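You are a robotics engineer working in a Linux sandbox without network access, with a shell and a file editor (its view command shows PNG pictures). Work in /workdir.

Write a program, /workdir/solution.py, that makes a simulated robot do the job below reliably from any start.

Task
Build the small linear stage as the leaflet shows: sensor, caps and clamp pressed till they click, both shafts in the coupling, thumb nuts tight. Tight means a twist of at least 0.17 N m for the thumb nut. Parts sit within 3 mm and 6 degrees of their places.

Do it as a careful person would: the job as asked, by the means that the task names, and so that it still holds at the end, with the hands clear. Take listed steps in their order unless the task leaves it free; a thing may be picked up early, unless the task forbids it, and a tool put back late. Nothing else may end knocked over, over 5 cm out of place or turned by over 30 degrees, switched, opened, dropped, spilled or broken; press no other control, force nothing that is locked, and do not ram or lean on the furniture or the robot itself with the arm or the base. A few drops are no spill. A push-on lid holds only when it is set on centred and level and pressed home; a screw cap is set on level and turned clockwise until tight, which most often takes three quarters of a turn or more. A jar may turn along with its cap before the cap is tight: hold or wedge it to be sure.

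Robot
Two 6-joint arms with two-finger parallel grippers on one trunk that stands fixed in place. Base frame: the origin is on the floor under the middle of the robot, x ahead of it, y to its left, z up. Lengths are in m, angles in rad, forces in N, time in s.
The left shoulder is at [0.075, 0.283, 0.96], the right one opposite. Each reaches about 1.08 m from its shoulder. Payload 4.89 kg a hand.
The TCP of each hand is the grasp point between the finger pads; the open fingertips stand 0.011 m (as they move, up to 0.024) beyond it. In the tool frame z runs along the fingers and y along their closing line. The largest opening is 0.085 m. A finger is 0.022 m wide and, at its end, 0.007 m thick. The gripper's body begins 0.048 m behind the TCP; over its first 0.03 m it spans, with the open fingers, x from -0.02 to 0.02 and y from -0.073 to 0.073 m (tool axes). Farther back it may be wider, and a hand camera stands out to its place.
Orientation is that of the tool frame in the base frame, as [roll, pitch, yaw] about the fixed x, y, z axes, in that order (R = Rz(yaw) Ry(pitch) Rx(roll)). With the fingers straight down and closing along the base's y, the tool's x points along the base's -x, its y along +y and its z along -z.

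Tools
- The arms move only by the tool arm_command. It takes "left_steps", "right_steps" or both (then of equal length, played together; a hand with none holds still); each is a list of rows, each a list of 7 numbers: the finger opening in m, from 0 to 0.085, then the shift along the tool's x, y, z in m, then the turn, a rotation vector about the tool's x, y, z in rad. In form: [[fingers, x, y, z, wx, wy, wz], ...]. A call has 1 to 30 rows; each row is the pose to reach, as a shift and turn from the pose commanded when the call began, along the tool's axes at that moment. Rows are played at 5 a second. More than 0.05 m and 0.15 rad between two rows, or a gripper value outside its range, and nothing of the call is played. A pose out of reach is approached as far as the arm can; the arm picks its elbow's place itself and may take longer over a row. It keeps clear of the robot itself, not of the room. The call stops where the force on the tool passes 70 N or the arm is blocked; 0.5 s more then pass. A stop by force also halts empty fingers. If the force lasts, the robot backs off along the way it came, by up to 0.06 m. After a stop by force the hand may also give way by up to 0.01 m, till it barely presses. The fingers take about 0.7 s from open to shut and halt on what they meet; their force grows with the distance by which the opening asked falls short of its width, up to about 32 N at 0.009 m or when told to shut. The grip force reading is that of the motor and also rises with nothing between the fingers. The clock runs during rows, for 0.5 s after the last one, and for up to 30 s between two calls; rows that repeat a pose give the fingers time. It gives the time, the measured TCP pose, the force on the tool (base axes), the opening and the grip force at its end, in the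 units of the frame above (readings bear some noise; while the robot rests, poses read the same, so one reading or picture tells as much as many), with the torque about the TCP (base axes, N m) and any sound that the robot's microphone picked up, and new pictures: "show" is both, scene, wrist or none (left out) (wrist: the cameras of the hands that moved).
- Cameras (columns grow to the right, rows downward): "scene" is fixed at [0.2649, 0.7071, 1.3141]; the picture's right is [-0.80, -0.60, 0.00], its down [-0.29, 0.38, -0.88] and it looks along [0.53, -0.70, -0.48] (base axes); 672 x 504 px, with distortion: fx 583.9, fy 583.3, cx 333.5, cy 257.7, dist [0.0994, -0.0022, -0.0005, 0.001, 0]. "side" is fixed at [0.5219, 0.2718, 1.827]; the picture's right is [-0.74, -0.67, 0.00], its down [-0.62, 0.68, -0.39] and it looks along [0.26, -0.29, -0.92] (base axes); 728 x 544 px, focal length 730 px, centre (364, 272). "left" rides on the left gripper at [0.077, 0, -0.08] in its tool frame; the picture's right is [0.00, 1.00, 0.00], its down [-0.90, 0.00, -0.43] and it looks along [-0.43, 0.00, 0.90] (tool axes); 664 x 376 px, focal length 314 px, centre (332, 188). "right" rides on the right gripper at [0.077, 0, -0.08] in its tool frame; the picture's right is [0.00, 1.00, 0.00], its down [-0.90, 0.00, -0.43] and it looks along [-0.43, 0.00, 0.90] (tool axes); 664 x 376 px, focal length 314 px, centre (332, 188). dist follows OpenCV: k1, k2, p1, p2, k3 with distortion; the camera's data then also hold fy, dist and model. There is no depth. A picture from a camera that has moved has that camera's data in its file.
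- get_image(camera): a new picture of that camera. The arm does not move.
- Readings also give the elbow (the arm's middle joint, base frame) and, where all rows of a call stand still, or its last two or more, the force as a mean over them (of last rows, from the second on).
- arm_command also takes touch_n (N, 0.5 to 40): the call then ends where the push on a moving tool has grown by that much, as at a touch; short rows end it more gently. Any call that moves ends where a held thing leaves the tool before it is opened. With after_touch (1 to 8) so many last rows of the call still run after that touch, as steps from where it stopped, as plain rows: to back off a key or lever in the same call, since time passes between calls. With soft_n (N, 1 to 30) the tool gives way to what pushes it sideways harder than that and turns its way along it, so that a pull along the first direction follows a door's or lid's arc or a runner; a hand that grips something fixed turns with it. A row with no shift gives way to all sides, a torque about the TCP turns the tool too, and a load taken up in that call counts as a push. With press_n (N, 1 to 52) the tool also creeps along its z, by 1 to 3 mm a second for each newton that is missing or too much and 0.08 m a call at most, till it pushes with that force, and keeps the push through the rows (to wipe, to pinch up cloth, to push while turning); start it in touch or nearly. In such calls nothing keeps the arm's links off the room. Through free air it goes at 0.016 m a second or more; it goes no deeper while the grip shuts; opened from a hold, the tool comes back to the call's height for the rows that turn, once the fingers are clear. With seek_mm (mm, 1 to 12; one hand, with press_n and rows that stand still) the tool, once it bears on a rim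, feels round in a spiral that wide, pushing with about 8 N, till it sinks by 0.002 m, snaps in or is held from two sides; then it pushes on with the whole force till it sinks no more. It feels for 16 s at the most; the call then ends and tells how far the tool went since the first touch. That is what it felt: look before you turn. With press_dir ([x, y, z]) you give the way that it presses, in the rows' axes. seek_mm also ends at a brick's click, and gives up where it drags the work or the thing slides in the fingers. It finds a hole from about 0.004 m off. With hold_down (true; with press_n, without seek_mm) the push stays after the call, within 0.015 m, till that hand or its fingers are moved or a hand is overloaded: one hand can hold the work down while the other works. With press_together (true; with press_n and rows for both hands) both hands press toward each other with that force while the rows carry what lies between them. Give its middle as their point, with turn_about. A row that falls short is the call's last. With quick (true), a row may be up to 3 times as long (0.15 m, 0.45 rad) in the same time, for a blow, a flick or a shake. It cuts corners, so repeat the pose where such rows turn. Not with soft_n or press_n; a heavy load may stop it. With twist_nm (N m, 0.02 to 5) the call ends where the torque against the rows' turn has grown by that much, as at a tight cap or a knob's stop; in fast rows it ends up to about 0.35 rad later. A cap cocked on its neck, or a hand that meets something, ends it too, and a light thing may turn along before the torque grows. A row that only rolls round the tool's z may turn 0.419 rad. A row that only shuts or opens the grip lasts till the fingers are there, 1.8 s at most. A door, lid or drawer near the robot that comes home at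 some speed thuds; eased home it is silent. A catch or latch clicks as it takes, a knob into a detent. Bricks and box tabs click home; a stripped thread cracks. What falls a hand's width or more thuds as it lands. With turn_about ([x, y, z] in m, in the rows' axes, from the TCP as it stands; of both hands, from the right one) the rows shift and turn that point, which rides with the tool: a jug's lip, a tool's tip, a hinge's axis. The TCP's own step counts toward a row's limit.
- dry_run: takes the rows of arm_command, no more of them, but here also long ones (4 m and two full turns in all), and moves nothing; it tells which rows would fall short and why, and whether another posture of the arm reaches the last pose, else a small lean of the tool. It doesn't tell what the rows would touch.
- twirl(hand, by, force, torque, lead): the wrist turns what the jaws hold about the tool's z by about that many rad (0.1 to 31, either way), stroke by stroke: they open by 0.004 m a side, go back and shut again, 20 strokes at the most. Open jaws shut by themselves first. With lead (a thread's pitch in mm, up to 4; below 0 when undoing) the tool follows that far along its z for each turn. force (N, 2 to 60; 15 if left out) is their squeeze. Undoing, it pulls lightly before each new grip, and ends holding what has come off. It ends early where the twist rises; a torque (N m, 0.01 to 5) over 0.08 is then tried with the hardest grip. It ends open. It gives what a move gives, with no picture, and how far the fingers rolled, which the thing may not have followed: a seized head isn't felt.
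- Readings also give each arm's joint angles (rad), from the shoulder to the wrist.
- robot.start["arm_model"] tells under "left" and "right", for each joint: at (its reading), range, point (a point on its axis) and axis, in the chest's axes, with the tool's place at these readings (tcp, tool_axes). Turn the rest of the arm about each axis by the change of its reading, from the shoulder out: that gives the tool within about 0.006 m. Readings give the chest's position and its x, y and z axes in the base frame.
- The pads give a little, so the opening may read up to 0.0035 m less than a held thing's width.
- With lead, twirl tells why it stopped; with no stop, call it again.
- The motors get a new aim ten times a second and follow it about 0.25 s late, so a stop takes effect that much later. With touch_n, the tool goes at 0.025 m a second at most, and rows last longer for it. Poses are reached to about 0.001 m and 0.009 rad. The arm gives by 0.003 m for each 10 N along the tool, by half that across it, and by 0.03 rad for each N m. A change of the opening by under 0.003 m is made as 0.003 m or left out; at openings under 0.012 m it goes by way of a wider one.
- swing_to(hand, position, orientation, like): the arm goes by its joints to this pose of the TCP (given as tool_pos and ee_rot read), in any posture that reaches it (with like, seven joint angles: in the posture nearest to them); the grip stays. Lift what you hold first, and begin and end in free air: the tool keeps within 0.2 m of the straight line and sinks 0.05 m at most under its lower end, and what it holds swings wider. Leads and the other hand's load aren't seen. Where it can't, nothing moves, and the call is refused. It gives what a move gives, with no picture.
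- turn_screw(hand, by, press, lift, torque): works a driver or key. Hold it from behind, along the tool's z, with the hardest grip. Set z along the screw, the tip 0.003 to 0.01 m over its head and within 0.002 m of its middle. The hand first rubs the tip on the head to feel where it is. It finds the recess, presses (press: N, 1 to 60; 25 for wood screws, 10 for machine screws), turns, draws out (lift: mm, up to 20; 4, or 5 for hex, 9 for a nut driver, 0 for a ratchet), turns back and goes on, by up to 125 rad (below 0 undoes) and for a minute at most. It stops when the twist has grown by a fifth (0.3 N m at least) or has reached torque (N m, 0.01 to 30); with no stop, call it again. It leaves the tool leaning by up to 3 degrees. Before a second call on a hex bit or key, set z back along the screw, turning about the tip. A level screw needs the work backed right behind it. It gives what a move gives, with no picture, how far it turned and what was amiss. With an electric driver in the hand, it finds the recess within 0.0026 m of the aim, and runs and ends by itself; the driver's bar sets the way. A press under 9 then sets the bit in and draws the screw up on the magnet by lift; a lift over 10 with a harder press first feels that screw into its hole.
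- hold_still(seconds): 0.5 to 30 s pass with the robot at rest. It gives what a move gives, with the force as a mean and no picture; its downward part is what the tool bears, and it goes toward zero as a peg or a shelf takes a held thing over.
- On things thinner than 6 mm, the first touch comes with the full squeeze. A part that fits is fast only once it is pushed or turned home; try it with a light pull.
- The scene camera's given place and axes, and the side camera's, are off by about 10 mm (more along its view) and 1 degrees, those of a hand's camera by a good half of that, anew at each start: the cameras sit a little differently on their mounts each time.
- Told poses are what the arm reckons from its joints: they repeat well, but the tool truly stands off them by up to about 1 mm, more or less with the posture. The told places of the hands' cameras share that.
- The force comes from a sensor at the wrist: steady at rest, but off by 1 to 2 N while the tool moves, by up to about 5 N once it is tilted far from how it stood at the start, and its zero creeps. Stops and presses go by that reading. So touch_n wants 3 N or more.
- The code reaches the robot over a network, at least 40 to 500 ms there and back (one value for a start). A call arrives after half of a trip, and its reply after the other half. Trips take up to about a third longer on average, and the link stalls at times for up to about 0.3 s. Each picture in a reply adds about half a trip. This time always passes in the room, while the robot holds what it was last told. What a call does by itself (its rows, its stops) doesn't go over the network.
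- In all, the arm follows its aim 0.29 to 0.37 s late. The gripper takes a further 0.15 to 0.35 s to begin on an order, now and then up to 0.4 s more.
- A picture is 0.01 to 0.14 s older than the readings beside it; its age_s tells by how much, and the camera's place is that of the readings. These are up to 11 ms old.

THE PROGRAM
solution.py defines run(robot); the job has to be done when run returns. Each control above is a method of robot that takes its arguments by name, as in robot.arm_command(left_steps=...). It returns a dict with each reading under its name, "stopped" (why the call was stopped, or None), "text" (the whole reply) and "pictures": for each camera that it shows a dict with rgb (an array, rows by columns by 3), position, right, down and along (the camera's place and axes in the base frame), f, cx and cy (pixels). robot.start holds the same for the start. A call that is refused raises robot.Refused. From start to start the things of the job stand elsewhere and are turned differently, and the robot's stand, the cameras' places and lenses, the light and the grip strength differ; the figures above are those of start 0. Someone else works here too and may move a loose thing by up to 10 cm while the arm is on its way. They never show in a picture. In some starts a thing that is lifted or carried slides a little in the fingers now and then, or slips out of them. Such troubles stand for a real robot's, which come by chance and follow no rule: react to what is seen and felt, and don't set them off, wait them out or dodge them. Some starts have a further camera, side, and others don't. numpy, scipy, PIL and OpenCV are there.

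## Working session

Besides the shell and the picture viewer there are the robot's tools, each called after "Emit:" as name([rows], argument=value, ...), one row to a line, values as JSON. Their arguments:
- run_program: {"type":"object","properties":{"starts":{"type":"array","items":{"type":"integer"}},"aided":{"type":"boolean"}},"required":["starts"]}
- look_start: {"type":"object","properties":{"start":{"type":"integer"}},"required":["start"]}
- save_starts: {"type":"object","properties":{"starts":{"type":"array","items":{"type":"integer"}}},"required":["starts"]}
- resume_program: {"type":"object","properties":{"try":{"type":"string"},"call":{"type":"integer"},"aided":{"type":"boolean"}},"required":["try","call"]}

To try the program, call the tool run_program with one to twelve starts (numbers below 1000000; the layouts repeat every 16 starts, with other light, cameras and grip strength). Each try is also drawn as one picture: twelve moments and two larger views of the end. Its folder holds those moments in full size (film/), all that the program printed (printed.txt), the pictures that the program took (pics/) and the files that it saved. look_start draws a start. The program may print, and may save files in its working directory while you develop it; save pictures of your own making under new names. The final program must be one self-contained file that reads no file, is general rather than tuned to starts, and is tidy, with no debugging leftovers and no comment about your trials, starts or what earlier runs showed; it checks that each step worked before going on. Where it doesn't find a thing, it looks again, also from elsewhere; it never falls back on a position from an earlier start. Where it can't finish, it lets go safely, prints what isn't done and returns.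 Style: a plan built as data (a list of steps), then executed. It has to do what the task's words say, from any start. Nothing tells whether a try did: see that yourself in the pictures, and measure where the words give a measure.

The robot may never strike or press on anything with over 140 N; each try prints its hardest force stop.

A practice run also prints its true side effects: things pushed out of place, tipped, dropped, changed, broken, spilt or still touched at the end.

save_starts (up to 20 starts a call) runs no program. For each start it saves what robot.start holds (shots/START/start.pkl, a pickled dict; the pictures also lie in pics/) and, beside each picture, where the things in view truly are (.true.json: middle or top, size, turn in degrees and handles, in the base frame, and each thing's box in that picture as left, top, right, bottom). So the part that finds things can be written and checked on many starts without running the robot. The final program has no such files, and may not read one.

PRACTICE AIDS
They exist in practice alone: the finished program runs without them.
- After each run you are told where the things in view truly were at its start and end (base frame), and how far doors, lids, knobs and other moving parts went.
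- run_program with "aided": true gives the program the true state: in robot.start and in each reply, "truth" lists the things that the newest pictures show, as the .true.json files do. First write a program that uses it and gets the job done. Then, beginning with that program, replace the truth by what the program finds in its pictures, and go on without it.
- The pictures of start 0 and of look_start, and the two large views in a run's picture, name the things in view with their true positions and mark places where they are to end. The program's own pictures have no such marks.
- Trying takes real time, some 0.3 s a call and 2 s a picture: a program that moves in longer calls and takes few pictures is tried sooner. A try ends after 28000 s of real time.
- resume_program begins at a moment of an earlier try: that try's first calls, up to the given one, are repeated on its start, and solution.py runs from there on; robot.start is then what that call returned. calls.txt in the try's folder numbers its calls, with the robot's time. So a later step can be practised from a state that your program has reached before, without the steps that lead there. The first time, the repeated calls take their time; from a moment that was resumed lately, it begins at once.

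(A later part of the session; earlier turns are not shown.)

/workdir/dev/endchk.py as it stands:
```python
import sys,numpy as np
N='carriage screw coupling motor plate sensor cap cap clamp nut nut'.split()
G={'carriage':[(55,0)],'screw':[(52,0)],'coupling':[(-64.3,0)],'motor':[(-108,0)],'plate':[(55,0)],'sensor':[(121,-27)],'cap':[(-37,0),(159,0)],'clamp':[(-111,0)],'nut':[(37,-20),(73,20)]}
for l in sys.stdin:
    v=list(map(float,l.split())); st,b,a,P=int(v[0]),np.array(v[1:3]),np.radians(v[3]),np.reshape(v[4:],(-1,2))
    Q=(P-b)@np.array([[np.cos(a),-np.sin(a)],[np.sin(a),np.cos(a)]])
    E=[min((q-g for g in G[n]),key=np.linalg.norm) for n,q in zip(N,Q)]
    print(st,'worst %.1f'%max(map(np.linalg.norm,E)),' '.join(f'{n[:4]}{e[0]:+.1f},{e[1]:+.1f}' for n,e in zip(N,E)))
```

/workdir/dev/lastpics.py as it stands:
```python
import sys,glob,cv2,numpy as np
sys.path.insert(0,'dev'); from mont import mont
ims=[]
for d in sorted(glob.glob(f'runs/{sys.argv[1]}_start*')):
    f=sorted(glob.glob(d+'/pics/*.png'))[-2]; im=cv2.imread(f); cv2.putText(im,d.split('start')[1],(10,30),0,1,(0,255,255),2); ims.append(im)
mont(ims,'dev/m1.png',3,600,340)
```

View /workdir/runs/025_start6020/film.png

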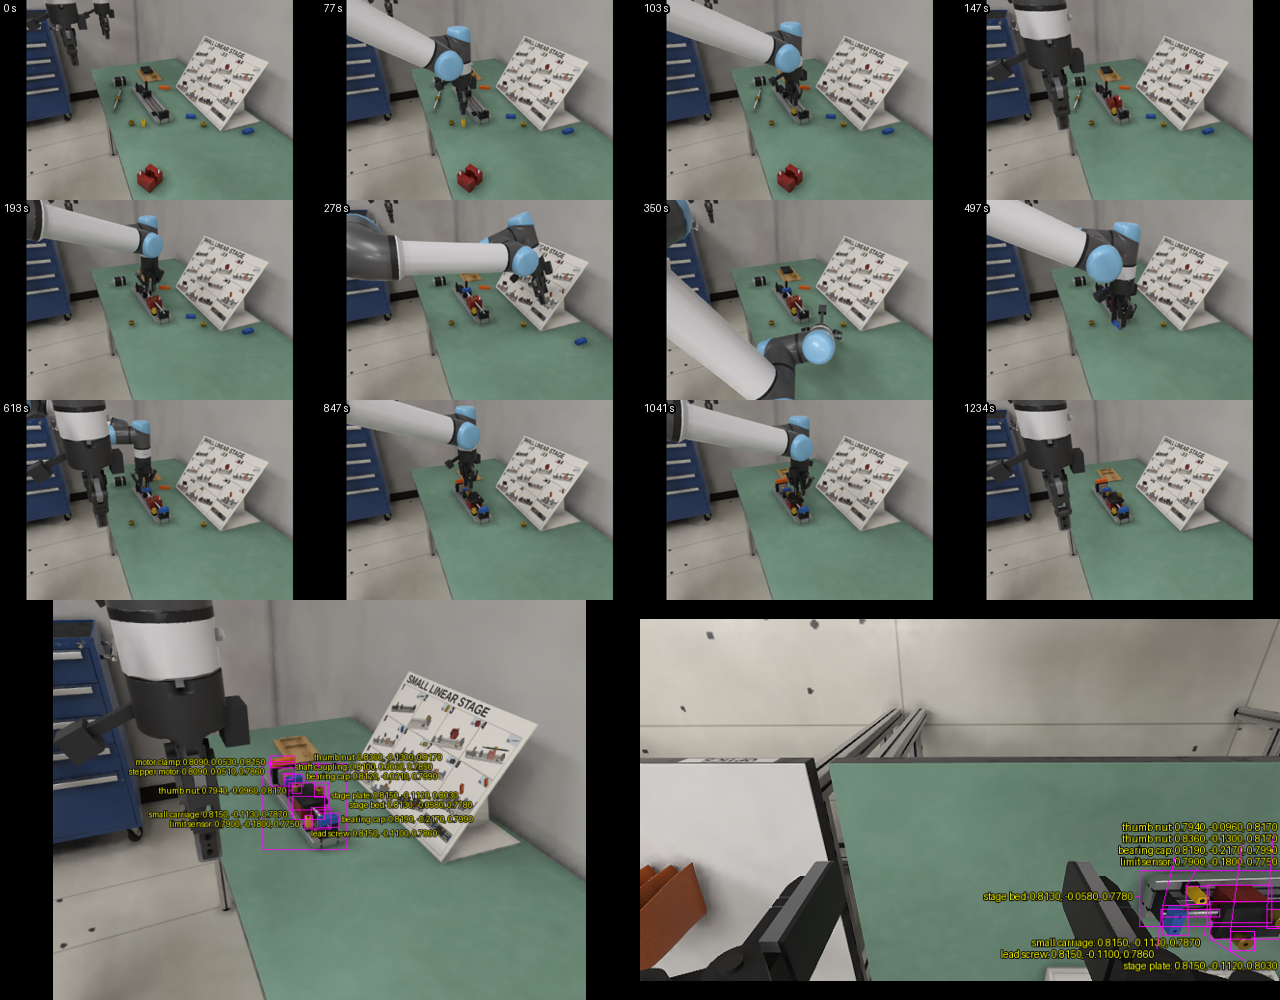

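Emit:
run_program(starts=[6021,6022,6023,6024,6025,240005,240006,240007,240008,240009,913370,913375])

```text
start 6021: the program ran to its end; ended at 1094 s after 362 calls; force stops 0; side effects: none; picture: runs/026_start6021/film.png
truly, at the start (base frame, m): stage bed middle [0.831, 0.038, 0.778], turned 92.0 degrees; small carriage middle [0.748, -0.401, 0.767], turned 156.0 degrees; lead screw middle [0.721, -0.055, 0.751], turned -102.0 degrees; shaft coupling middle [0.916, 0.287, 0.757], turned -178.0 degrees; stepper motor middle [0.754, 0.293, 0.761], turned 100.0 degrees; stage plate middle [0.905, 0.384, 0.761], turned -96.0 degrees; limit sensor middle [0.842, -0.265, 0.755], turned -178.0 degrees; bearing cap middle [0.92, -0.219, 0.748], turned 144.0 degrees; bearing cap middle [0.949, -0.152, 0.748], turned 176.0 degrees; motor clamp middle [0.948, 0.127, 0.748], turned -95.0 degrees; thumb nut middle [0.981, -0.363, 0.749], turned -175.0 degrees; thumb nut middle [0.928, -0.289, 0.749], turned 68.0 degrees
truly, at the end (base frame, m): stage bed middle [0.831, 0.038, 0.778], turned 92.0 degrees; small carriage middle [0.829, 0.093, 0.787], turned -87.0 degrees; lead screw middle [0.829, 0.09, 0.786], turned 92.0 degrees; shaft coupling middle [0.833, -0.027, 0.785], turned 2.0 degrees; stepper motor middle [0.834, -0.071, 0.786], turned 92.0 degrees; stage plate middle [0.829, 0.093, 0.803], turned 92.0 degrees; limit sensor middle [0.854, 0.16, 0.775], turned -88.0 degrees; bearing cap middle [0.832, 0.001, 0.799], turned 92.0 degrees; bearing cap middle [0.826, 0.197, 0.799], turned 92.0 degrees; motor clamp middle [0.835, -0.073, 0.815], turned -88.0 degrees; thumb nut middle [0.808, 0.11, 0.817], turned -60.0 degrees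; thumb nut middle [0.85, 0.076, 0.817], turned -175.0 degrees
The linear stage is built.

start 6022: the program ran to its end; ended at 936 s after 282 calls; force stops 0; side effects: none; picture: runs/026_start6022/film.png
truly, at the start (base frame, m): stage bed middle [0.813, -0.046, 0.778], turned -83.0 degrees; small carriage middle [0.749, -0.348, 0.767], turned 78.0 degrees; lead screw middle [0.725, -0.042, 0.751], turned -90.0 degrees; shaft coupling middle [0.998, 0.232, 0.757], turned -170.0 degrees; stepper motor middle [0.736, 0.26, 0.761], turned -169.0 degrees; stage plate middle [0.975, 0.326, 0.761], turned -88.0 degrees; limit sensor middle [0.748, -0.277, 0.755], turned -179.0 degrees; bearing cap middle [0.834, -0.292, 0.748], turned -92.0 degrees; bearing cap middle [0.874, -0.46, 0.748], turned 100.0 degrees; motor clamp middle [0.665, 0.032, 0.748], turned 19.0 degrees; thumb nut middle [0.673, -0.083, 0.749], turned -39.0 degrees; thumb nut middle [0.747, -0.433, 0.749], turned -49.0 degrees
truly, at the end (base frame, m): stage bed middle [0.813, -0.046, 0.778], turned -83.0 degrees; small carriage middle [0.819, -0.101, 0.787], turned 98.0 degrees; lead screw middle [0.819, -0.098, 0.786], turned -83.0 degrees; shaft coupling middle [0.805, 0.017, 0.785], turned -173.0 degrees; stepper motor middle [0.799, 0.061, 0.786], turned -83.0 degrees; stage plate middle [0.819, -0.102, 0.803], turned 98.0 degrees; limit sensor middle [0.801, -0.169, 0.775], turned 97.0 degrees; bearing cap middle [0.832, -0.204, 0.799], turned -83.0 degrees; bearing cap middle [0.808, -0.009, 0.799], turned 97.0 degrees; motor clamp middle [0.799, 0.064, 0.815], turned 97.0 degrees; thumb nut middle [0.842, -0.117, 0.817], turned 38.0 degrees; thumb nut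 middle [0.797, -0.086, 0.817], turned 74.0 degrees
The linear stage is built.

start 6023: the program ran to its end; ended at 1021 s after 308 calls; force stops 0; side effects: none; picture: runs/026_start6023/film.png
truly, at the start (base frame, m): stage bed middle [0.831, -0.168, 0.778], turned -89.0 degrees; small carriage middle [0.75, -0.442, 0.767], turned 172.0 degrees; lead screw middle [0.69, -0.184, 0.751], turned -96.0 degrees; shaft coupling middle [0.935, 0.09, 0.757], turned 174.0 degrees; stepper motor middle [0.7, 0.001, 0.761], turned -163.0 degrees; stage plate middle [0.939, 0.187, 0.761], turned -104.0 degrees; limit sensor middle [0.936, -0.173, 0.755], turned -157.0 degrees; bearing cap middle [0.84, -0.411, 0.748], turned -60.0 degrees; bearing cap middle [0.866, -0.692, 0.748], turned -111.0 degrees; motor clamp middle [0.738, 0.12, 0.748], turned -2.0 degrees; thumb nut middle [0.909, -0.403, 0.749], turned 156.0 degrees; thumb nut middle [0.876, -0.634, 0.749], turned -90.0 degrees
truly, at the end (base frame, m): stage bed middle [0.831, -0.168, 0.778], turned -89.0 degrees; small carriage middle [0.833, -0.223, 0.787], turned -88.0 degrees; lead screw middle [0.832, -0.22, 0.786], turned -89.0 degrees; shaft coupling middle [0.829, -0.104, 0.785], turned -178.0 degrees; stepper motor middle [0.828, -0.06, 0.786], turned -88.0 degrees; stage plate middle [0.833, -0.223, 0.803], turned -88.0 degrees; limit sensor middle [0.807, -0.289, 0.775], turned -88.0 degrees; bearing cap middle [0.835, -0.327, 0.799], turned -88.0 degrees; bearing cap middle [0.83, -0.131, 0.799], turned -88.0 degrees; motor clamp middle [0.828, -0.057, 0.815], turned -89.0 degrees; thumb nut middle [0.812, -0.206, 0.817], turned -114.0 degrees; thumb nut middle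 [0.853, -0.24, 0.817], turned 7.0 degrees
Trying again: the nut slipped out of the fingers.
The linear stage is built.

start 6024: the program ran to its end; ended at 1092 s after 321 calls; force stops 0; side effects: none; picture: runs/026_start6024/film.png
truly, at the start (base frame, m): stage bed middle [0.848, 0.003, 0.778], turned -87.0 degrees; small carriage middle [0.746, 0.021, 0.767], turned 174.0 degrees; lead screw middle [0.943, 0.099, 0.751], turned -97.0 degrees; shaft coupling middle [0.944, 0.311, 0.757], turned 159.0 degrees; stepper motor middle [0.785, 0.328, 0.761], turned -90.0 degrees; stage plate middle [0.972, 0.404, 0.761], turned -119.0 degrees; limit sensor middle [0.709, -0.223, 0.755], turned -17.0 degrees; bearing cap middle [0.924, -0.239, 0.748], turned -128.0 degrees; bearing cap middle [0.769, -0.33, 0.748], turned 113.0 degrees; motor clamp middle [0.736, 0.127, 0.748], turned 173.0 degrees; thumb nut middle [0.855, -0.269, 0.749], turned -80.0 degrees; thumb nut middle [0.92, -0.406, 0.749], turned 179.0 degrees
truly, at the end (base frame, m): stage bed middle [0.848, 0.002, 0.778], turned -86.0 degrees; small carriage middle [0.852, -0.053, 0.787], turned 94.0 degrees; lead screw middle [0.852, -0.05, 0.786], turned -87.0 degrees; shaft coupling middle [0.844, 0.067, 0.785], turned 5.0 degrees; stepper motor middle [0.841, 0.11, 0.786], turned -86.0 degrees; stage plate middle [0.852, -0.053, 0.803], turned -86.0 degrees; limit sensor middle [0.829, -0.121, 0.775], turned -87.0 degrees; bearing cap middle [0.858, -0.157, 0.799], turned -87.0 degrees; bearing cap middle [0.846, 0.039, 0.799], turned 93.0 degrees; motor clamp middle [0.842, 0.113, 0.815], turned -86.0 degrees; thumb nut middle [0.873, -0.069, 0.817], turned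 18.0 degrees; thumb nut middle [0.83, -0.037, 0.817], turned -66.0 degrees
The linear stage is built.

start 6025: the program ran to its end; ended at 1363 s after 422 calls; force stops 0; side effects: none; picture: runs/026_start6025/film.png
truly, at the start (base frame, m): stage bed middle [0.874, -0.179, 0.778], turned -91.0 degrees; small carriage middle [0.932, -0.639, 0.767], turned 76.0 degrees; lead screw middle [0.737, -0.134, 0.751], turned 94.0 degrees; shaft coupling middle [0.938, 0.128, 0.757], turned -173.0 degrees; stepper motor middle [0.738, 0.15, 0.761], turned 104.0 degrees; stage plate middle [0.92, 0.223, 0.761], turned -91.0 degrees; limit sensor middle [0.889, -0.565, 0.755], turned 56.0 degrees; bearing cap middle [0.642, -0.103, 0.748], turned -9.0 degrees; bearing cap middle [0.955, -0.445, 0.748], turned -68.0 degrees; motor clamp middle [0.918, 0.05, 0.748], turned 85.0 degrees; thumb nut middle [0.694, -0.31, 0.749], turned 70.0 degrees; thumb nut middle [0.687, -0.415, 0.749], turned -88.0 degrees; parts rest middle [0.919, 0.178, 0.748], turned -91.0 degrees
truly, at the end (base frame, m): stage bed middle [0.873, -0.179, 0.778], turned -91.0 degrees; small carriage middle [0.872, -0.235, 0.787], turned 89.0 degrees; lead screw middle [0.872, -0.232, 0.786], turned -92.0 degrees; shaft coupling middle [0.875, -0.115, 0.785], turned -1.0 degrees; stepper motor middle [0.876, -0.07, 0.786], turned -91.0 degrees; stage plate middle [0.872, -0.235, 0.803], turned 89.0 degrees; limit sensor middle [0.843, -0.299, 0.775], turned 89.0 degrees; bearing cap middle [0.874, -0.142, 0.799], turned -91.0 degrees; bearing cap middle [0.869, -0.338, 0.799], turned -92.0 degrees; motor clamp middle [0.876, -0.068, 0.815], turned 88.0 degrees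; thumb nut middle [0.892, -0.253, 0.817], turned 68.0 degrees; thumb nut middle [0.852, -0.217, 0.817], turned -91.0 degrees
Trying again: the carriage slipped out of the fingers.
Trying again: the plate slipped out of the fingers.
Trying again: the nut slipped out of the fingers.
Trying again: the nut slipped out of the fingers.
The linear stage is built.

start 240005: the program ran to its end; ended at 1156 s after 378 calls; force stops 0; side effects: none; picture: runs/026_start240005/film.png
truly, at the start (base frame, m): stage bed middle [0.831, 0.038, 0.778], turned 92.0 degrees; small carriage middle [0.748, -0.401, 0.767], turned 156.0 degrees; lead screw middle [0.721, -0.055, 0.751], turned -102.0 degrees; shaft coupling middle [0.916, 0.287, 0.757], turned -178.0 degrees; stepper motor middle [0.754, 0.293, 0.761], turned 100.0 degrees; stage plate middle [0.905, 0.384, 0.761], turned -96.0 degrees; limit sensor middle [0.842, -0.265, 0.755], turned -178.0 degrees; bearing cap middle [0.92, -0.219, 0.748], turned 144.0 degrees; bearing cap middle [0.949, -0.152, 0.748], turned 176.0 degrees; motor clamp middle [0.948, 0.127, 0.748], turned -95.0 degrees; thumb nut middle [0.981, -0.363, 0.749], turned -175.0 degrees; thumb nut middle [0.928, -0.289, 0.749], turned 68.0 degrees; parts rest middle [0.901, 0.339, 0.748], turned -96.0 degrees
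truly, at the end (base frame, m): stage bed middle [0.831, 0.038, 0.778], turned 92.0 degrees; small carriage middle [0.829, 0.094, 0.787], turned -88.0 degrees; lead screw middle [0.829, 0.091, 0.786], turned 92.0 degrees; shaft coupling middle [0.833, -0.026, 0.785], turned -177.0 degrees; stepper motor middle [0.835, -0.071, 0.786], turned 92.0 degrees; stage plate middle [0.829, 0.094, 0.803], turned 92.0 degrees; limit sensor middle [0.854, 0.16, 0.775], turned -88.0 degrees; bearing cap middle [0.826, 0.197, 0.799], turned 92.0 degrees; bearing cap middle [0.832, 0.001, 0.799], turned 92.0 degrees; motor clamp middle [0.835, -0.073, 0.815], turned -88.0 degrees; thumb nut middle [0.85, 0.077, 0.817], turned -59.0 degrees; thumb nut middle [0.808, 0.111, 0.817], turned -168.0 degrees
The linear stage is built.

start 240006: the program ran to its end; ended at 955 s after 280 calls; force stops 0; side effects: none; picture: runs/026_start240006/film.png
truly, at the start (base frame, m): stage bed middle [0.813, -0.046, 0.778], turned -83.0 degrees; small carriage middle [0.749, -0.348, 0.767], turned 78.0 degrees; lead screw middle [0.725, -0.042, 0.751], turned -90.0 degrees; shaft coupling middle [0.998, 0.232, 0.757], turned -170.0 degrees; stepper motor middle [0.736, 0.26, 0.761], turned -169.0 degrees; stage plate middle [0.975, 0.326, 0.761], turned -88.0 degrees; limit sensor middle [0.748, -0.277, 0.755], turned -179.0 degrees; bearing cap middle [0.834, -0.292, 0.748], turned -92.0 degrees; bearing cap middle [0.874, -0.46, 0.748], turned 100.0 degrees; motor clamp middle [0.665, 0.032, 0.748], turned 19.0 degrees; thumb nut middle [0.673, -0.083, 0.749], turned -39.0 degrees; thumb nut middle [0.747, -0.433, 0.749], turned -49.0 degrees
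truly, at the end (base frame, m): stage bed middle [0.813, -0.046, 0.778], turned -83.0 degrees; small carriage middle [0.819, -0.101, 0.787], turned 97.0 degrees; lead screw middle [0.819, -0.098, 0.786], turned -83.0 degrees; shaft coupling middle [0.805, 0.018, 0.785], turned -173.0 degrees; stepper motor middle [0.8, 0.061, 0.786], turned -83.0 degrees; stage plate middle [0.819, -0.101, 0.803], turned 97.0 degrees; limit sensor middle [0.801, -0.169, 0.775], turned 97.0 degrees; bearing cap middle [0.808, -0.009, 0.799], turned -83.0 degrees; bearing cap middle [0.832, -0.204, 0.799], turned 97.0 degrees; motor clamp middle [0.799, 0.064, 0.815], turned 97.0 degrees; thumb nut middle [0.842, -0.116, 0.817], turned 34.0 degrees; thumb nut middle [0.797, -0.086, 0.817], turned 88.0 degrees
The linear stage is built.

start 240007: the program ran to its end; ended at 1063 s after 326 calls; force stops 0; side effects: none; picture: runs/026_start240007/film.png
truly, at the start (base frame, m): stage bed middle [0.831, -0.168, 0.778], turned -89.0 degrees; small carriage middle [0.75, -0.442, 0.767], turned 172.0 degrees; lead screw middle [0.69, -0.184, 0.751], turned -96.0 degrees; shaft coupling middle [0.935, 0.09, 0.757], turned 174.0 degrees; stepper motor middle [0.7, 0.001, 0.761], turned -163.0 degrees; stage plate middle [0.939, 0.187, 0.761], turned -104.0 degrees; limit sensor middle [0.936, -0.173, 0.755], turned -157.0 degrees; bearing cap middle [0.84, -0.411, 0.748], turned -60.0 degrees; bearing cap middle [0.866, -0.692, 0.748], turned -111.0 degrees; motor clamp middle [0.738, 0.12, 0.748], turned -2.0 degrees; thumb nut middle [0.909, -0.403, 0.749], turned 156.0 degrees; thumb nut middle [0.876, -0.634, 0.749], turned -90.0 degrees; parts rest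 middle [0.928, 0.143, 0.748], turned -104.0 degrees; leaflet middle [1.109, -0.226, 0.873], turned -91.0 degrees
truly, at the end (base frame, m): stage bed middle [0.831, -0.168, 0.778], turned -89.0 degrees; small carriage middle [0.833, -0.222, 0.787], turned -88.0 degrees; lead screw middle [0.833, -0.219, 0.786], turned -89.0 degrees; shaft coupling middle [0.83, -0.103, 0.785], turned -179.0 degrees; stepper motor middle [0.829, -0.059, 0.786], turned -88.0 degrees; stage plate middle [0.832, -0.223, 0.803], turned -88.0 degrees; limit sensor middle [0.807, -0.289, 0.775], turned -88.0 degrees; bearing cap middle [0.83, -0.131, 0.799], turned -89.0 degrees; bearing cap middle [0.835, -0.327, 0.799], turned -89.0 degrees; motor clamp middle [0.829, -0.057, 0.815], turned -89.0 degrees; thumb nut middle [0.853, -0.239, 0.817], turned -106.0 degrees; thumb nut middle [0.812, -0.205, 0.817], turned 25.0 degrees
Trying again: the fingers did not close on the plate as they should.
The linear stage is built.

start 240008: the program ran to its end; ended at 1007 s after 324 calls; force stops 0; side effects: none; picture: runs/026_start240008/film.png
truly, at the start (base frame, m): stage bed middle [0.848, 0.003, 0.778], turned -87.0 degrees; small carriage middle [0.746, 0.021, 0.767], turned 174.0 degrees; lead screw middle [0.943, 0.099, 0.751], turned -97.0 degrees; shaft coupling middle [0.944, 0.311, 0.757], turned 159.0 degrees; stepper motor middle [0.785, 0.328, 0.761], turned -90.0 degrees; stage plate middle [0.972, 0.404, 0.761], turned -119.0 degrees; limit sensor middle [0.709, -0.223, 0.755], turned -17.0 degrees; bearing cap middle [0.924, -0.239, 0.748], turned -128.0 degrees; bearing cap middle [0.769, -0.33, 0.748], turned 113.0 degrees; motor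 clamp middle [0.736, 0.127, 0.748], turned 173.0 degrees; thumb nut middle [0.855, -0.269, 0.749], turned -80.0 degrees; thumb nut middle [0.92, -0.406, 0.749], turned 179.0 degrees
truly, at the end (base frame, m): stage bed middle [0.848, 0.002, 0.778], turned -87.0 degrees; small carriage middle [0.851, -0.053, 0.787], turned 94.0 degrees; lead screw middle [0.851, -0.05, 0.786], turned -87.0 degrees; shaft coupling middle [0.845, 0.066, 0.785], turned -177.0 degrees; stepper motor middle [0.842, 0.11, 0.786], turned -87.0 degrees; stage plate middle [0.851, -0.054, 0.803], turned -86.0 degrees; limit sensor middle [0.828, -0.12, 0.775], turned -87.0 degrees; bearing cap middle [0.857, -0.156, 0.799], turned -87.0 degrees; bearing cap middle [0.846, 0.039, 0.799], turned 93.0 degrees; motor clamp middle [0.842, 0.113, 0.815], turned -87.0 degrees; thumb nut middle [0.83, -0.037, 0.817], turned 26.0 degrees; thumb nut middle [0.872, -0.07, 0.817], turned -68.0 degrees
Trying again: the plate is no longer where it was.
The linear stage is built.

start 240009: the program ran to its end; ended at 1234 s after 397 calls; force stops 0; side effects: none; picture: runs/026_start240009/film.png
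truly, at the start (base frame, m): stage bed middle [0.874, -0.179, 0.778], turned -92.0 degrees; small carriage middle [0.932, -0.64, 0.767], turned 76.0 degrees; lead screw middle [0.737, -0.134, 0.751], turned 94.0 degrees; shaft coupling middle [0.938, 0.127, 0.757], turned -173.0 degrees; stepper motor middle [0.738, 0.15, 0.761], turned 104.0 degrees; stage plate middle [0.92, 0.223, 0.761], turned -91.0 degrees; limit sensor middle [0.889, -0.566, 0.755], turned 56.0 degrees; bearing cap middle [0.642, -0.104, 0.748], turned -9.0 degrees; bearing cap middle [0.955, -0.445, 0.748], turned -68.0 degrees; motor clamp middle [0.918, 0.05, 0.748], turned 85.0 degrees; thumb nut middle [0.694, -0.31, 0.749], turned 70.0 degrees; thumb nut middle [0.687, -0.415, 0.749], turned -88.0 degrees; parts rest middle [0.919, 0.178, 0.748], turned -91.0 degrees
truly, at the end (base frame, m): stage bed middle [0.874, -0.179, 0.778], turned -92.0 degrees; small carriage middle [0.872, -0.234, 0.787], turned 89.0 degrees; lead screw middle [0.872, -0.231, 0.786], turned -92.0 degrees; shaft coupling middle [0.876, -0.114, 0.785], turned -2.0 degrees; stepper motor middle [0.876, -0.07, 0.786], turned -91.0 degrees; stage plate middle [0.872, -0.234, 0.803], turned -91.0 degrees; limit sensor middle [0.843, -0.299, 0.775], turned 89.0 degrees; bearing cap middle [0.869, -0.338, 0.799], turned -91.0 degrees; bearing cap middle [0.875, -0.142, 0.799], turned -92.0 degrees; motor clamp middle [0.877, -0.068, 0.815], turned 89.0 degrees; thumb nut middle [0.852, -0.216, 0.817], turned 156.0 degrees; thumb nut middle [0.892, -0.253, 0.817], turned 14.0 degrees
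Trying again: the coupling slipped out of the fingers.
Trying again: the coupling slipped out of the fingers.
Trying again: the plate slipped out of the fingers.
Trying again: the plate slipped out of the fingers.
Trying again: the plate slipped out of the fingers.
The linear stage is built.

start 913370: the program ran to its end; ended at 999 s after 325 calls; force stops 0; side effects: none; picture: runs/026_start913370/film.png
truly, at the start (base frame, m): stage bed middle [0.885, -0.2, 0.778], turned -90.0 degrees; small carriage middle [0.766, -0.455, 0.767], turned 62.0 degrees; lead screw middle [0.749, -0.259, 0.751], turned -80.0 degrees; shaft coupling middle [0.85, 0.106, 0.757], turned 162.0 degrees; stepper motor middle [0.782, -0.06, 0.761], turned -65.0 degrees; stage plate middle [0.873, 0.2, 0.761], turned -116.0 degrees; limit sensor middle [0.978, -0.459, 0.755], turned 162.0 degrees; bearing cap middle [0.922, -0.493, 0.748], turned -68.0 degrees; bearing cap middle [0.97, -0.302, 0.748], turned -52.0 degrees; motor clamp middle [0.991, 0.13, 0.748], turned -11.0 degrees; thumb nut middle [0.812, -0.342, 0.749], turned 175.0 degrees; thumb nut middle [0.869, -0.639, 0.749], turned 8.0 degrees
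truly, at the end (base frame, m): stage bed middle [0.885, -0.2, 0.778], turned -90.0 degrees; small carriage middle [0.885, -0.257, 0.787], turned 91.0 degrees; lead screw middle [0.885, -0.253, 0.786], turned -90.0 degrees; shaft coupling middle [0.885, -0.137, 0.785], turned -180.0 degrees; stepper motor middle [0.885, -0.092, 0.786], turned -90.0 degrees; stage plate middle [0.885, -0.257, 0.803], turned -89.0 degrees; limit sensor middle [0.858, -0.321, 0.775], turned 90.0 degrees; bearing cap middle [0.885, -0.163, 0.799], turned -90.0 degrees; bearing cap middle [0.885, -0.359, 0.799], turned -90.0 degrees; motor clamp middle [0.885, -0.089, 0.815], turned -90.0 degrees; thumb nut middle [0.865, -0.239, 0.817], turned -102.0 degrees; thumb nut middle [0.905, -0.274, 0.817], turned 113.0 degrees
The linear stage is built.

start 913375: the program ran to its end; ended at 981 s after 320 calls; force stops 0; side effects: none; picture: runs/026_start913375/film.png
truly, at the start (base frame, m): stage bed middle [0.865, 0.027, 0.778], turned -119.0 degrees; small carriage middle [0.844, -0.374, 0.767], turned -85.0 degrees; lead screw middle [0.66, -0.114, 0.751], turned 91.0 degrees; shaft coupling middle [0.851, 0.297, 0.757], turned 162.0 degrees; stepper motor middle [0.696, 0.332, 0.761], turned 164.0 degrees; stage plate middle [0.875, 0.391, 0.761], turned -116.0 degrees; limit sensor middle [0.98, -0.31, 0.755], turned -30.0 degrees; bearing cap middle [0.848, -0.473, 0.748], turned 152.0 degrees; bearing cap middle [1.041, -0.413, 0.748], turned 101.0 degrees; motor clamp middle [0.659, 0.126, 0.748], turned -157.0 degrees; thumb nut middle [0.899, -0.235, 0.749], turned 111.0 degrees; thumb nut middle [0.912, -0.329, 0.749], turned -107.0 degrees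; parts rest middle [0.855, 0.351, 0.748], turned -116.0 degrees
truly, at the end (base frame, m): stage bed middle [0.835, 0.028, 0.778], turned -119.0 degrees; small carriage middle [0.808, -0.021, 0.787], turned -118.0 degrees; lead screw middle [0.81, -0.018, 0.786], turned -119.0 degrees; shaft coupling middle [0.866, 0.084, 0.785], turned 151.0 degrees; stepper motor middle [0.887, 0.122, 0.786], turned -119.0 degrees; stage plate middle [0.808, -0.021, 0.803], turned -118.0 degrees; limit sensor middle [0.753, -0.065, 0.775], turned 61.0 degrees; bearing cap middle [0.853, 0.06, 0.799], turned 61.0 degrees; bearing cap middle [0.758, -0.111, 0.799], turned 61.0 degrees; motor clamp middle [0.889, 0.125, 0.815], turned -119.0 degrees; thumb nut middle [0.799, 0.004, 0.817], turned -151.0 degrees; thumb nut middle [0.817, -0.046, 0.817], turned 0.0 degrees
The linear stage is built.
```

```bash
cd /workdir && cmp solution.py dev/sol_025.py && cmp solution.py runs/026_start6021/solution.py && echo same && python3 dev/endchk.py <<'EOF'
6021 831 38 92 829 93 829 90 833 -27 834 -71 829 93 854 160 832 1 826 197 835 -73 808 110 850 76
6022 813 -46 -83 819 -101 819 -98 805 17 799 61 819 -102 801 -169 832 -204 808 -9 799 64 842 -117 797 -86
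6023 831 -168 -89 833 -223 832 -220 829 -104 828 -60 833 -223 807 -289 835 -327 830 -131 828 -57 812 -206 853 -240
6024 848 2 -86 852 -53 852 -50 844 67 841 110 852 -53 829 -121 858 -157 846 39 842 113 873 -69 830 -37
6025 873 -179 -91 872 -235 872 -232 875 -115 876 -70 872 -235 843 -299 874 -142 869 -338 876 -68 892 -253 852 -217
240005 831 38 92 829 94 829 91 833 -26 835 -71 829 94 854 160 826 197 832 1 835 -73 850 77 808 111
240006 813 -46 -83 819 -101 819 -98 805 18 800 61 819 -101 801 -169 808 -9 832 -204 799 64 842 -116 797 -86
240007 831 -168 -89 833 -222 833 -219 830 -103 829 -59 832 -223 807 -289 830 -131 835 -327 829 -57 853 -239 812 -205
240008 848 2 -87 851 -53 851 -50 845 66 842 110 851 -54 828 -120 857 -156 846 39 842 113 830 -37 872 -70
240009 874 -179 -92 872 -234 872 -231 876 -114 876 -70 872 -234 843 -299 869 -338 875 -142 877 -68 852 -216 892 -253
913370 885 -200 -90 885 -257 885 -253 885 -137 885 -92 885 -257 858 -321 885 -163 885 -359 885 -89 865 -239 905 -274
913375 835 28 -119 808 -21 810 -18 866 84 887 122 808 -21 753 -65 853 60 758 -111 889 125 799 4 817 -46
EOF
python3 dev/lastpics.py 026; cat runs/02[56]_*/printed.txt | sed -E 's/the (sensor|cap|second cap|first cap|coupling|nut|plate|carriage|motor|clamp|screw)/the X/' | sort | uniq -c; echo tries with slips: $(grep -l slipped runs/02[56]_*/printed.txt | wc -l)
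```

```text
same
6021 worst 1.3 carr+0.0,+0.1 scre+0.0,+0.2 coup-0.7,+0.3 moto-1.0,+0.8 plat+0.0,+0.1 sens+0.1,-0.2 cap-0.0,+0.3 cap+0.1,-0.6 clam-0.1,-0.1 nut-0.2,+0.5 nut+0.3,-0.3
6022 worst 1.6 carr+0.3,-0.7 scre+0.3,-0.4 coup+0.8,-0.3 moto+0.1,-0.9 plat+1.3,-0.9 sens-0.4,+0.1 cap+0.1,-0.4 cap-0.3,-0.5 clam+0.1,-0.5 nut+1.0,+0.1 nut+0.8,-0.8
6023 worst 1.2 carr+0.0,+1.0 scre+0.0,+0.1 coup+0.3,-0.9 moto-0.0,-1.1 plat+0.0,+1.0 sens-0.4,+0.9 cap+0.0,+1.2 cap-0.0,-0.4 clam-0.0,-1.1 nut+0.7,+0.3 nut-0.6,+0.7
6024 worst 1.8 carr+0.1,+0.2 scre+0.2,+0.4 coup-0.8,+0.5 moto-0.2,+0.6 plat+0.1,+0.2 sens+0.4,-0.5 cap+0.3,-1.1 cap-0.0,+0.6 clam-0.1,+1.8 nut-0.4,-0.0 nut+0.6,-0.7
6025 worst 1.5 carr+1.0,-0.0 scre+1.0,-0.1 coup+0.3,+0.9 moto-1.0,+1.1 plat+1.0,-0.0 sens-0.5,-0.9 cap-0.0,+0.4 cap+0.0,-1.2 clam-0.0,+1.1 nut+0.7,+0.3 nut+1.4,-0.3
240005 worst 1.4 carr+1.0,+0.0 scre+1.0,+0.1 coup+0.3,+0.2 moto-1.1,-0.2 plat+1.0,+0.0 sens+0.1,-0.2 cap+0.1,-0.6 cap-0.0,+0.3 clam-0.1,-0.1 nut+1.3,-0.3 nut+0.8,+0.4
240006 worst 1.1 carr+0.3,-0.7 scre+0.3,-0.4 coup-0.2,-0.1 moto+0.2,+0.1 plat+0.3,-0.7 sens-0.4,+0.1 cap-0.3,-0.5 cap+0.1,-0.4 clam+0.1,-0.5 nut+0.0,+0.3 nut+0.8,-0.8
240007 worst 1.8 carr-1.0,+1.1 scre-1.0,+1.1 coup-0.7,+0.1 moto-1.0,-0.1 plat+0.0,+0.0 sens-0.4,+0.9 cap-0.0,-0.4 cap+0.0,+1.2 clam-0.0,-0.1 nut-1.6,+0.8 nut-0.3,+0.4
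240008 worst 1.1 carr+0.1,+0.1 scre+0.1,+0.3 coup+0.2,+0.4 moto-0.2,-0.3 plat+1.1,+0.1 sens-0.2,+0.6 cap-0.7,+0.7 cap-0.1,-0.1 clam-0.2,-0.2 nut+1.0,-0.0 nut+0.2,+0.2
240009 worst 2.1 carr+0.0,-0.1 scre+0.0,-0.2 coup-0.7,-0.3 moto-1.0,-1.8 plat+0.0,-0.1 sens+0.0,+0.2 cap+0.1,+0.6 cap-0.0,-0.3 clam-0.0,-0.9 nut+0.7,-0.7 nut+0.3,+0.6
913370 worst 2.0 carr+2.0,-0.0 scre+1.0,-0.0 coup+1.3,+0.0 moto+0.0,+0.0 plat+2.0,-0.0 sens+0.0,-0.0 cap+0.0,+0.0 cap+0.0,-0.0 clam+0.0,+0.0 nut+2.0,-0.0 nut+1.0,-0.0
913375 worst 1.5 carr+0.9,+0.1 scre+0.4,+0.4 coup+0.3,-0.0 moto+0.6,-0.1 plat+0.9,+0.1 sens+0.1,+0.4 cap+0.3,+0.2 cap-0.1,+0.0 clam-0.0,+0.2 nut+1.4,+0.1 nut+0.4,+0.1
     24 The linear stage is built.
      1 Trying again: the X does not click this way up.
      5 Trying again: the X is no longer where it was.
     19 Trying again: the X slipped out of the fingers.
      2 Trying again: the fingers did not close on the X as they should.
tries with slips: 8
```

View /workdir/dev/m1.png

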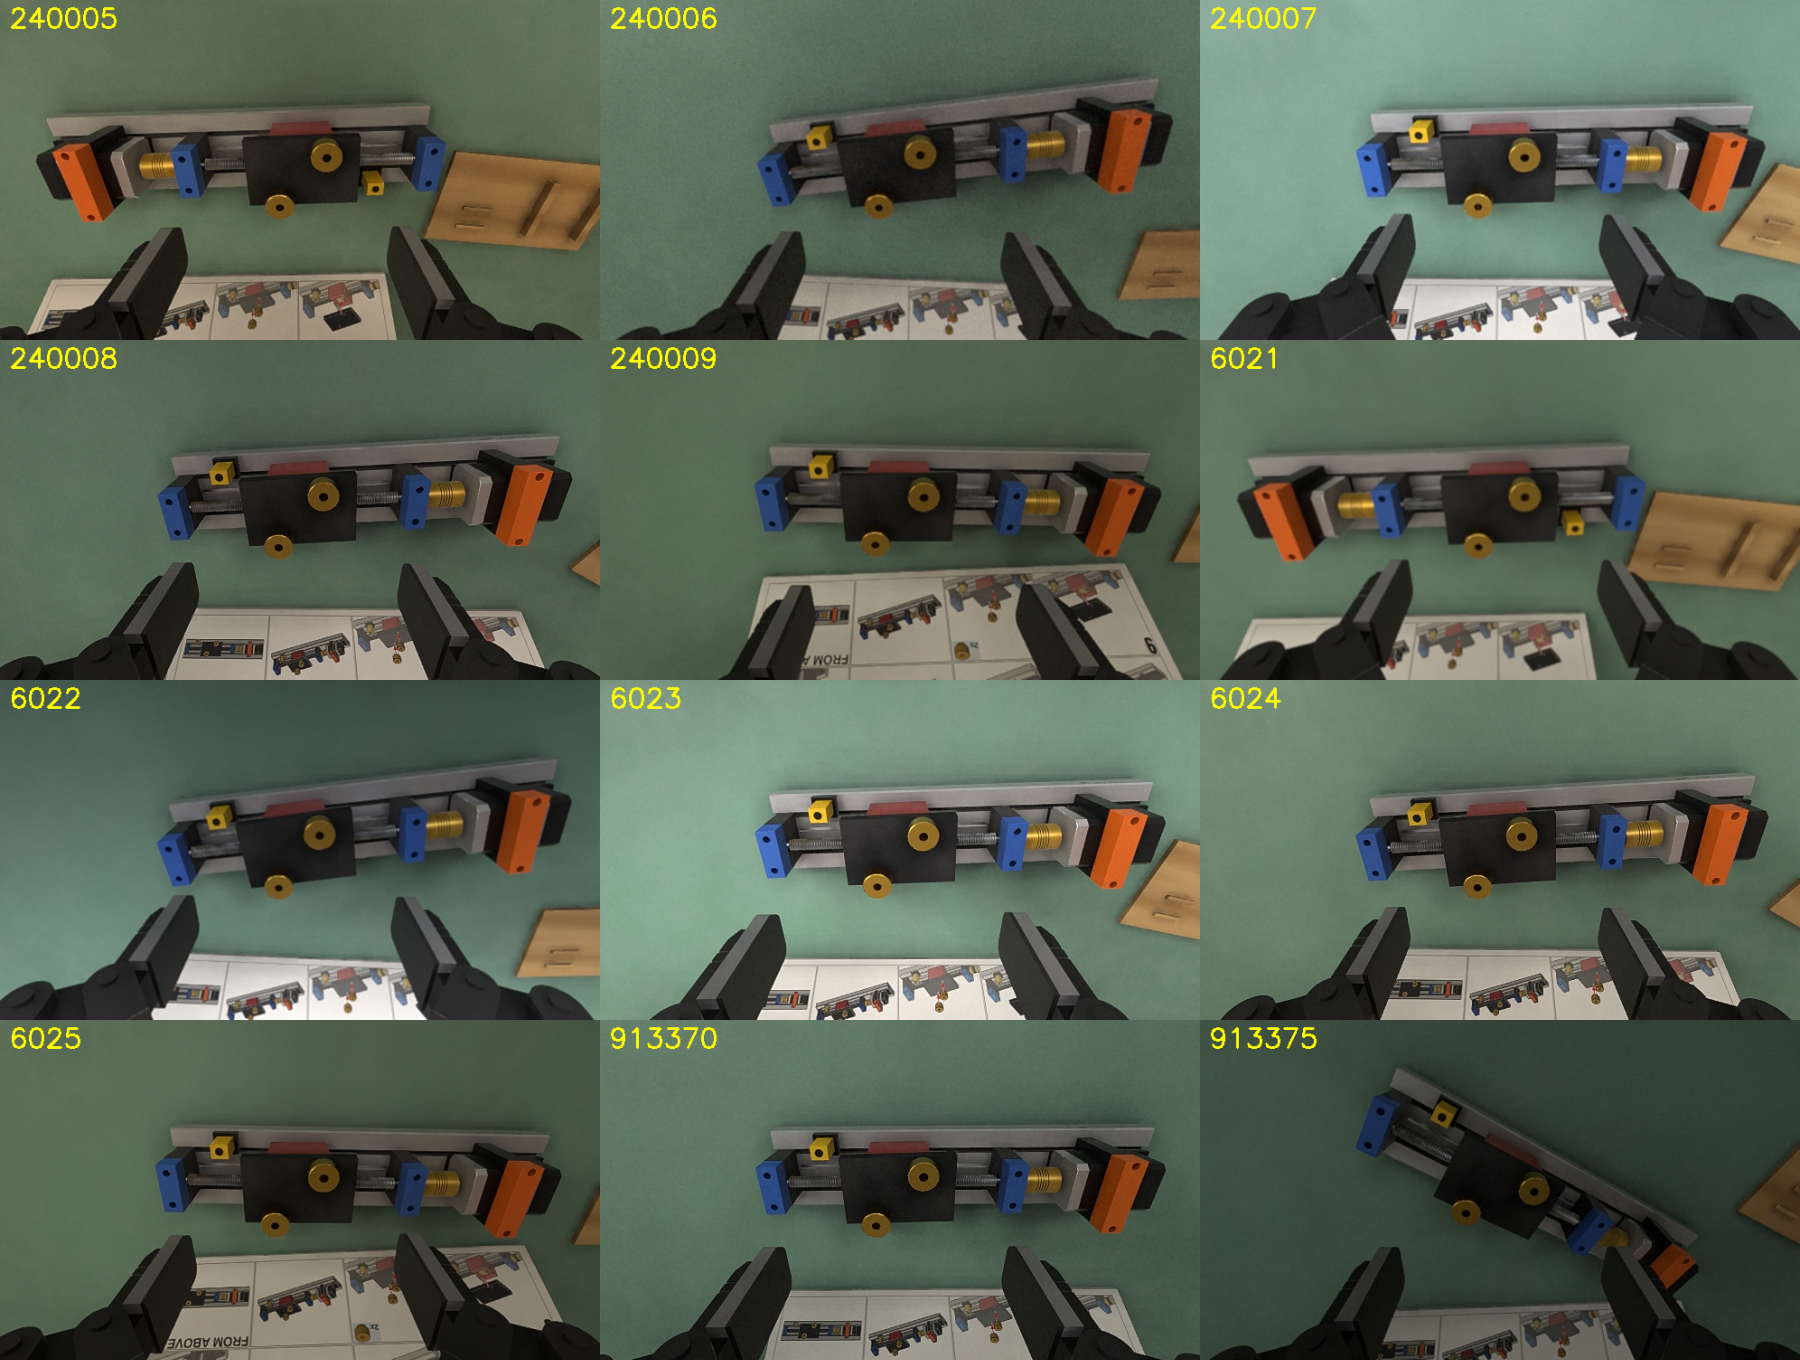

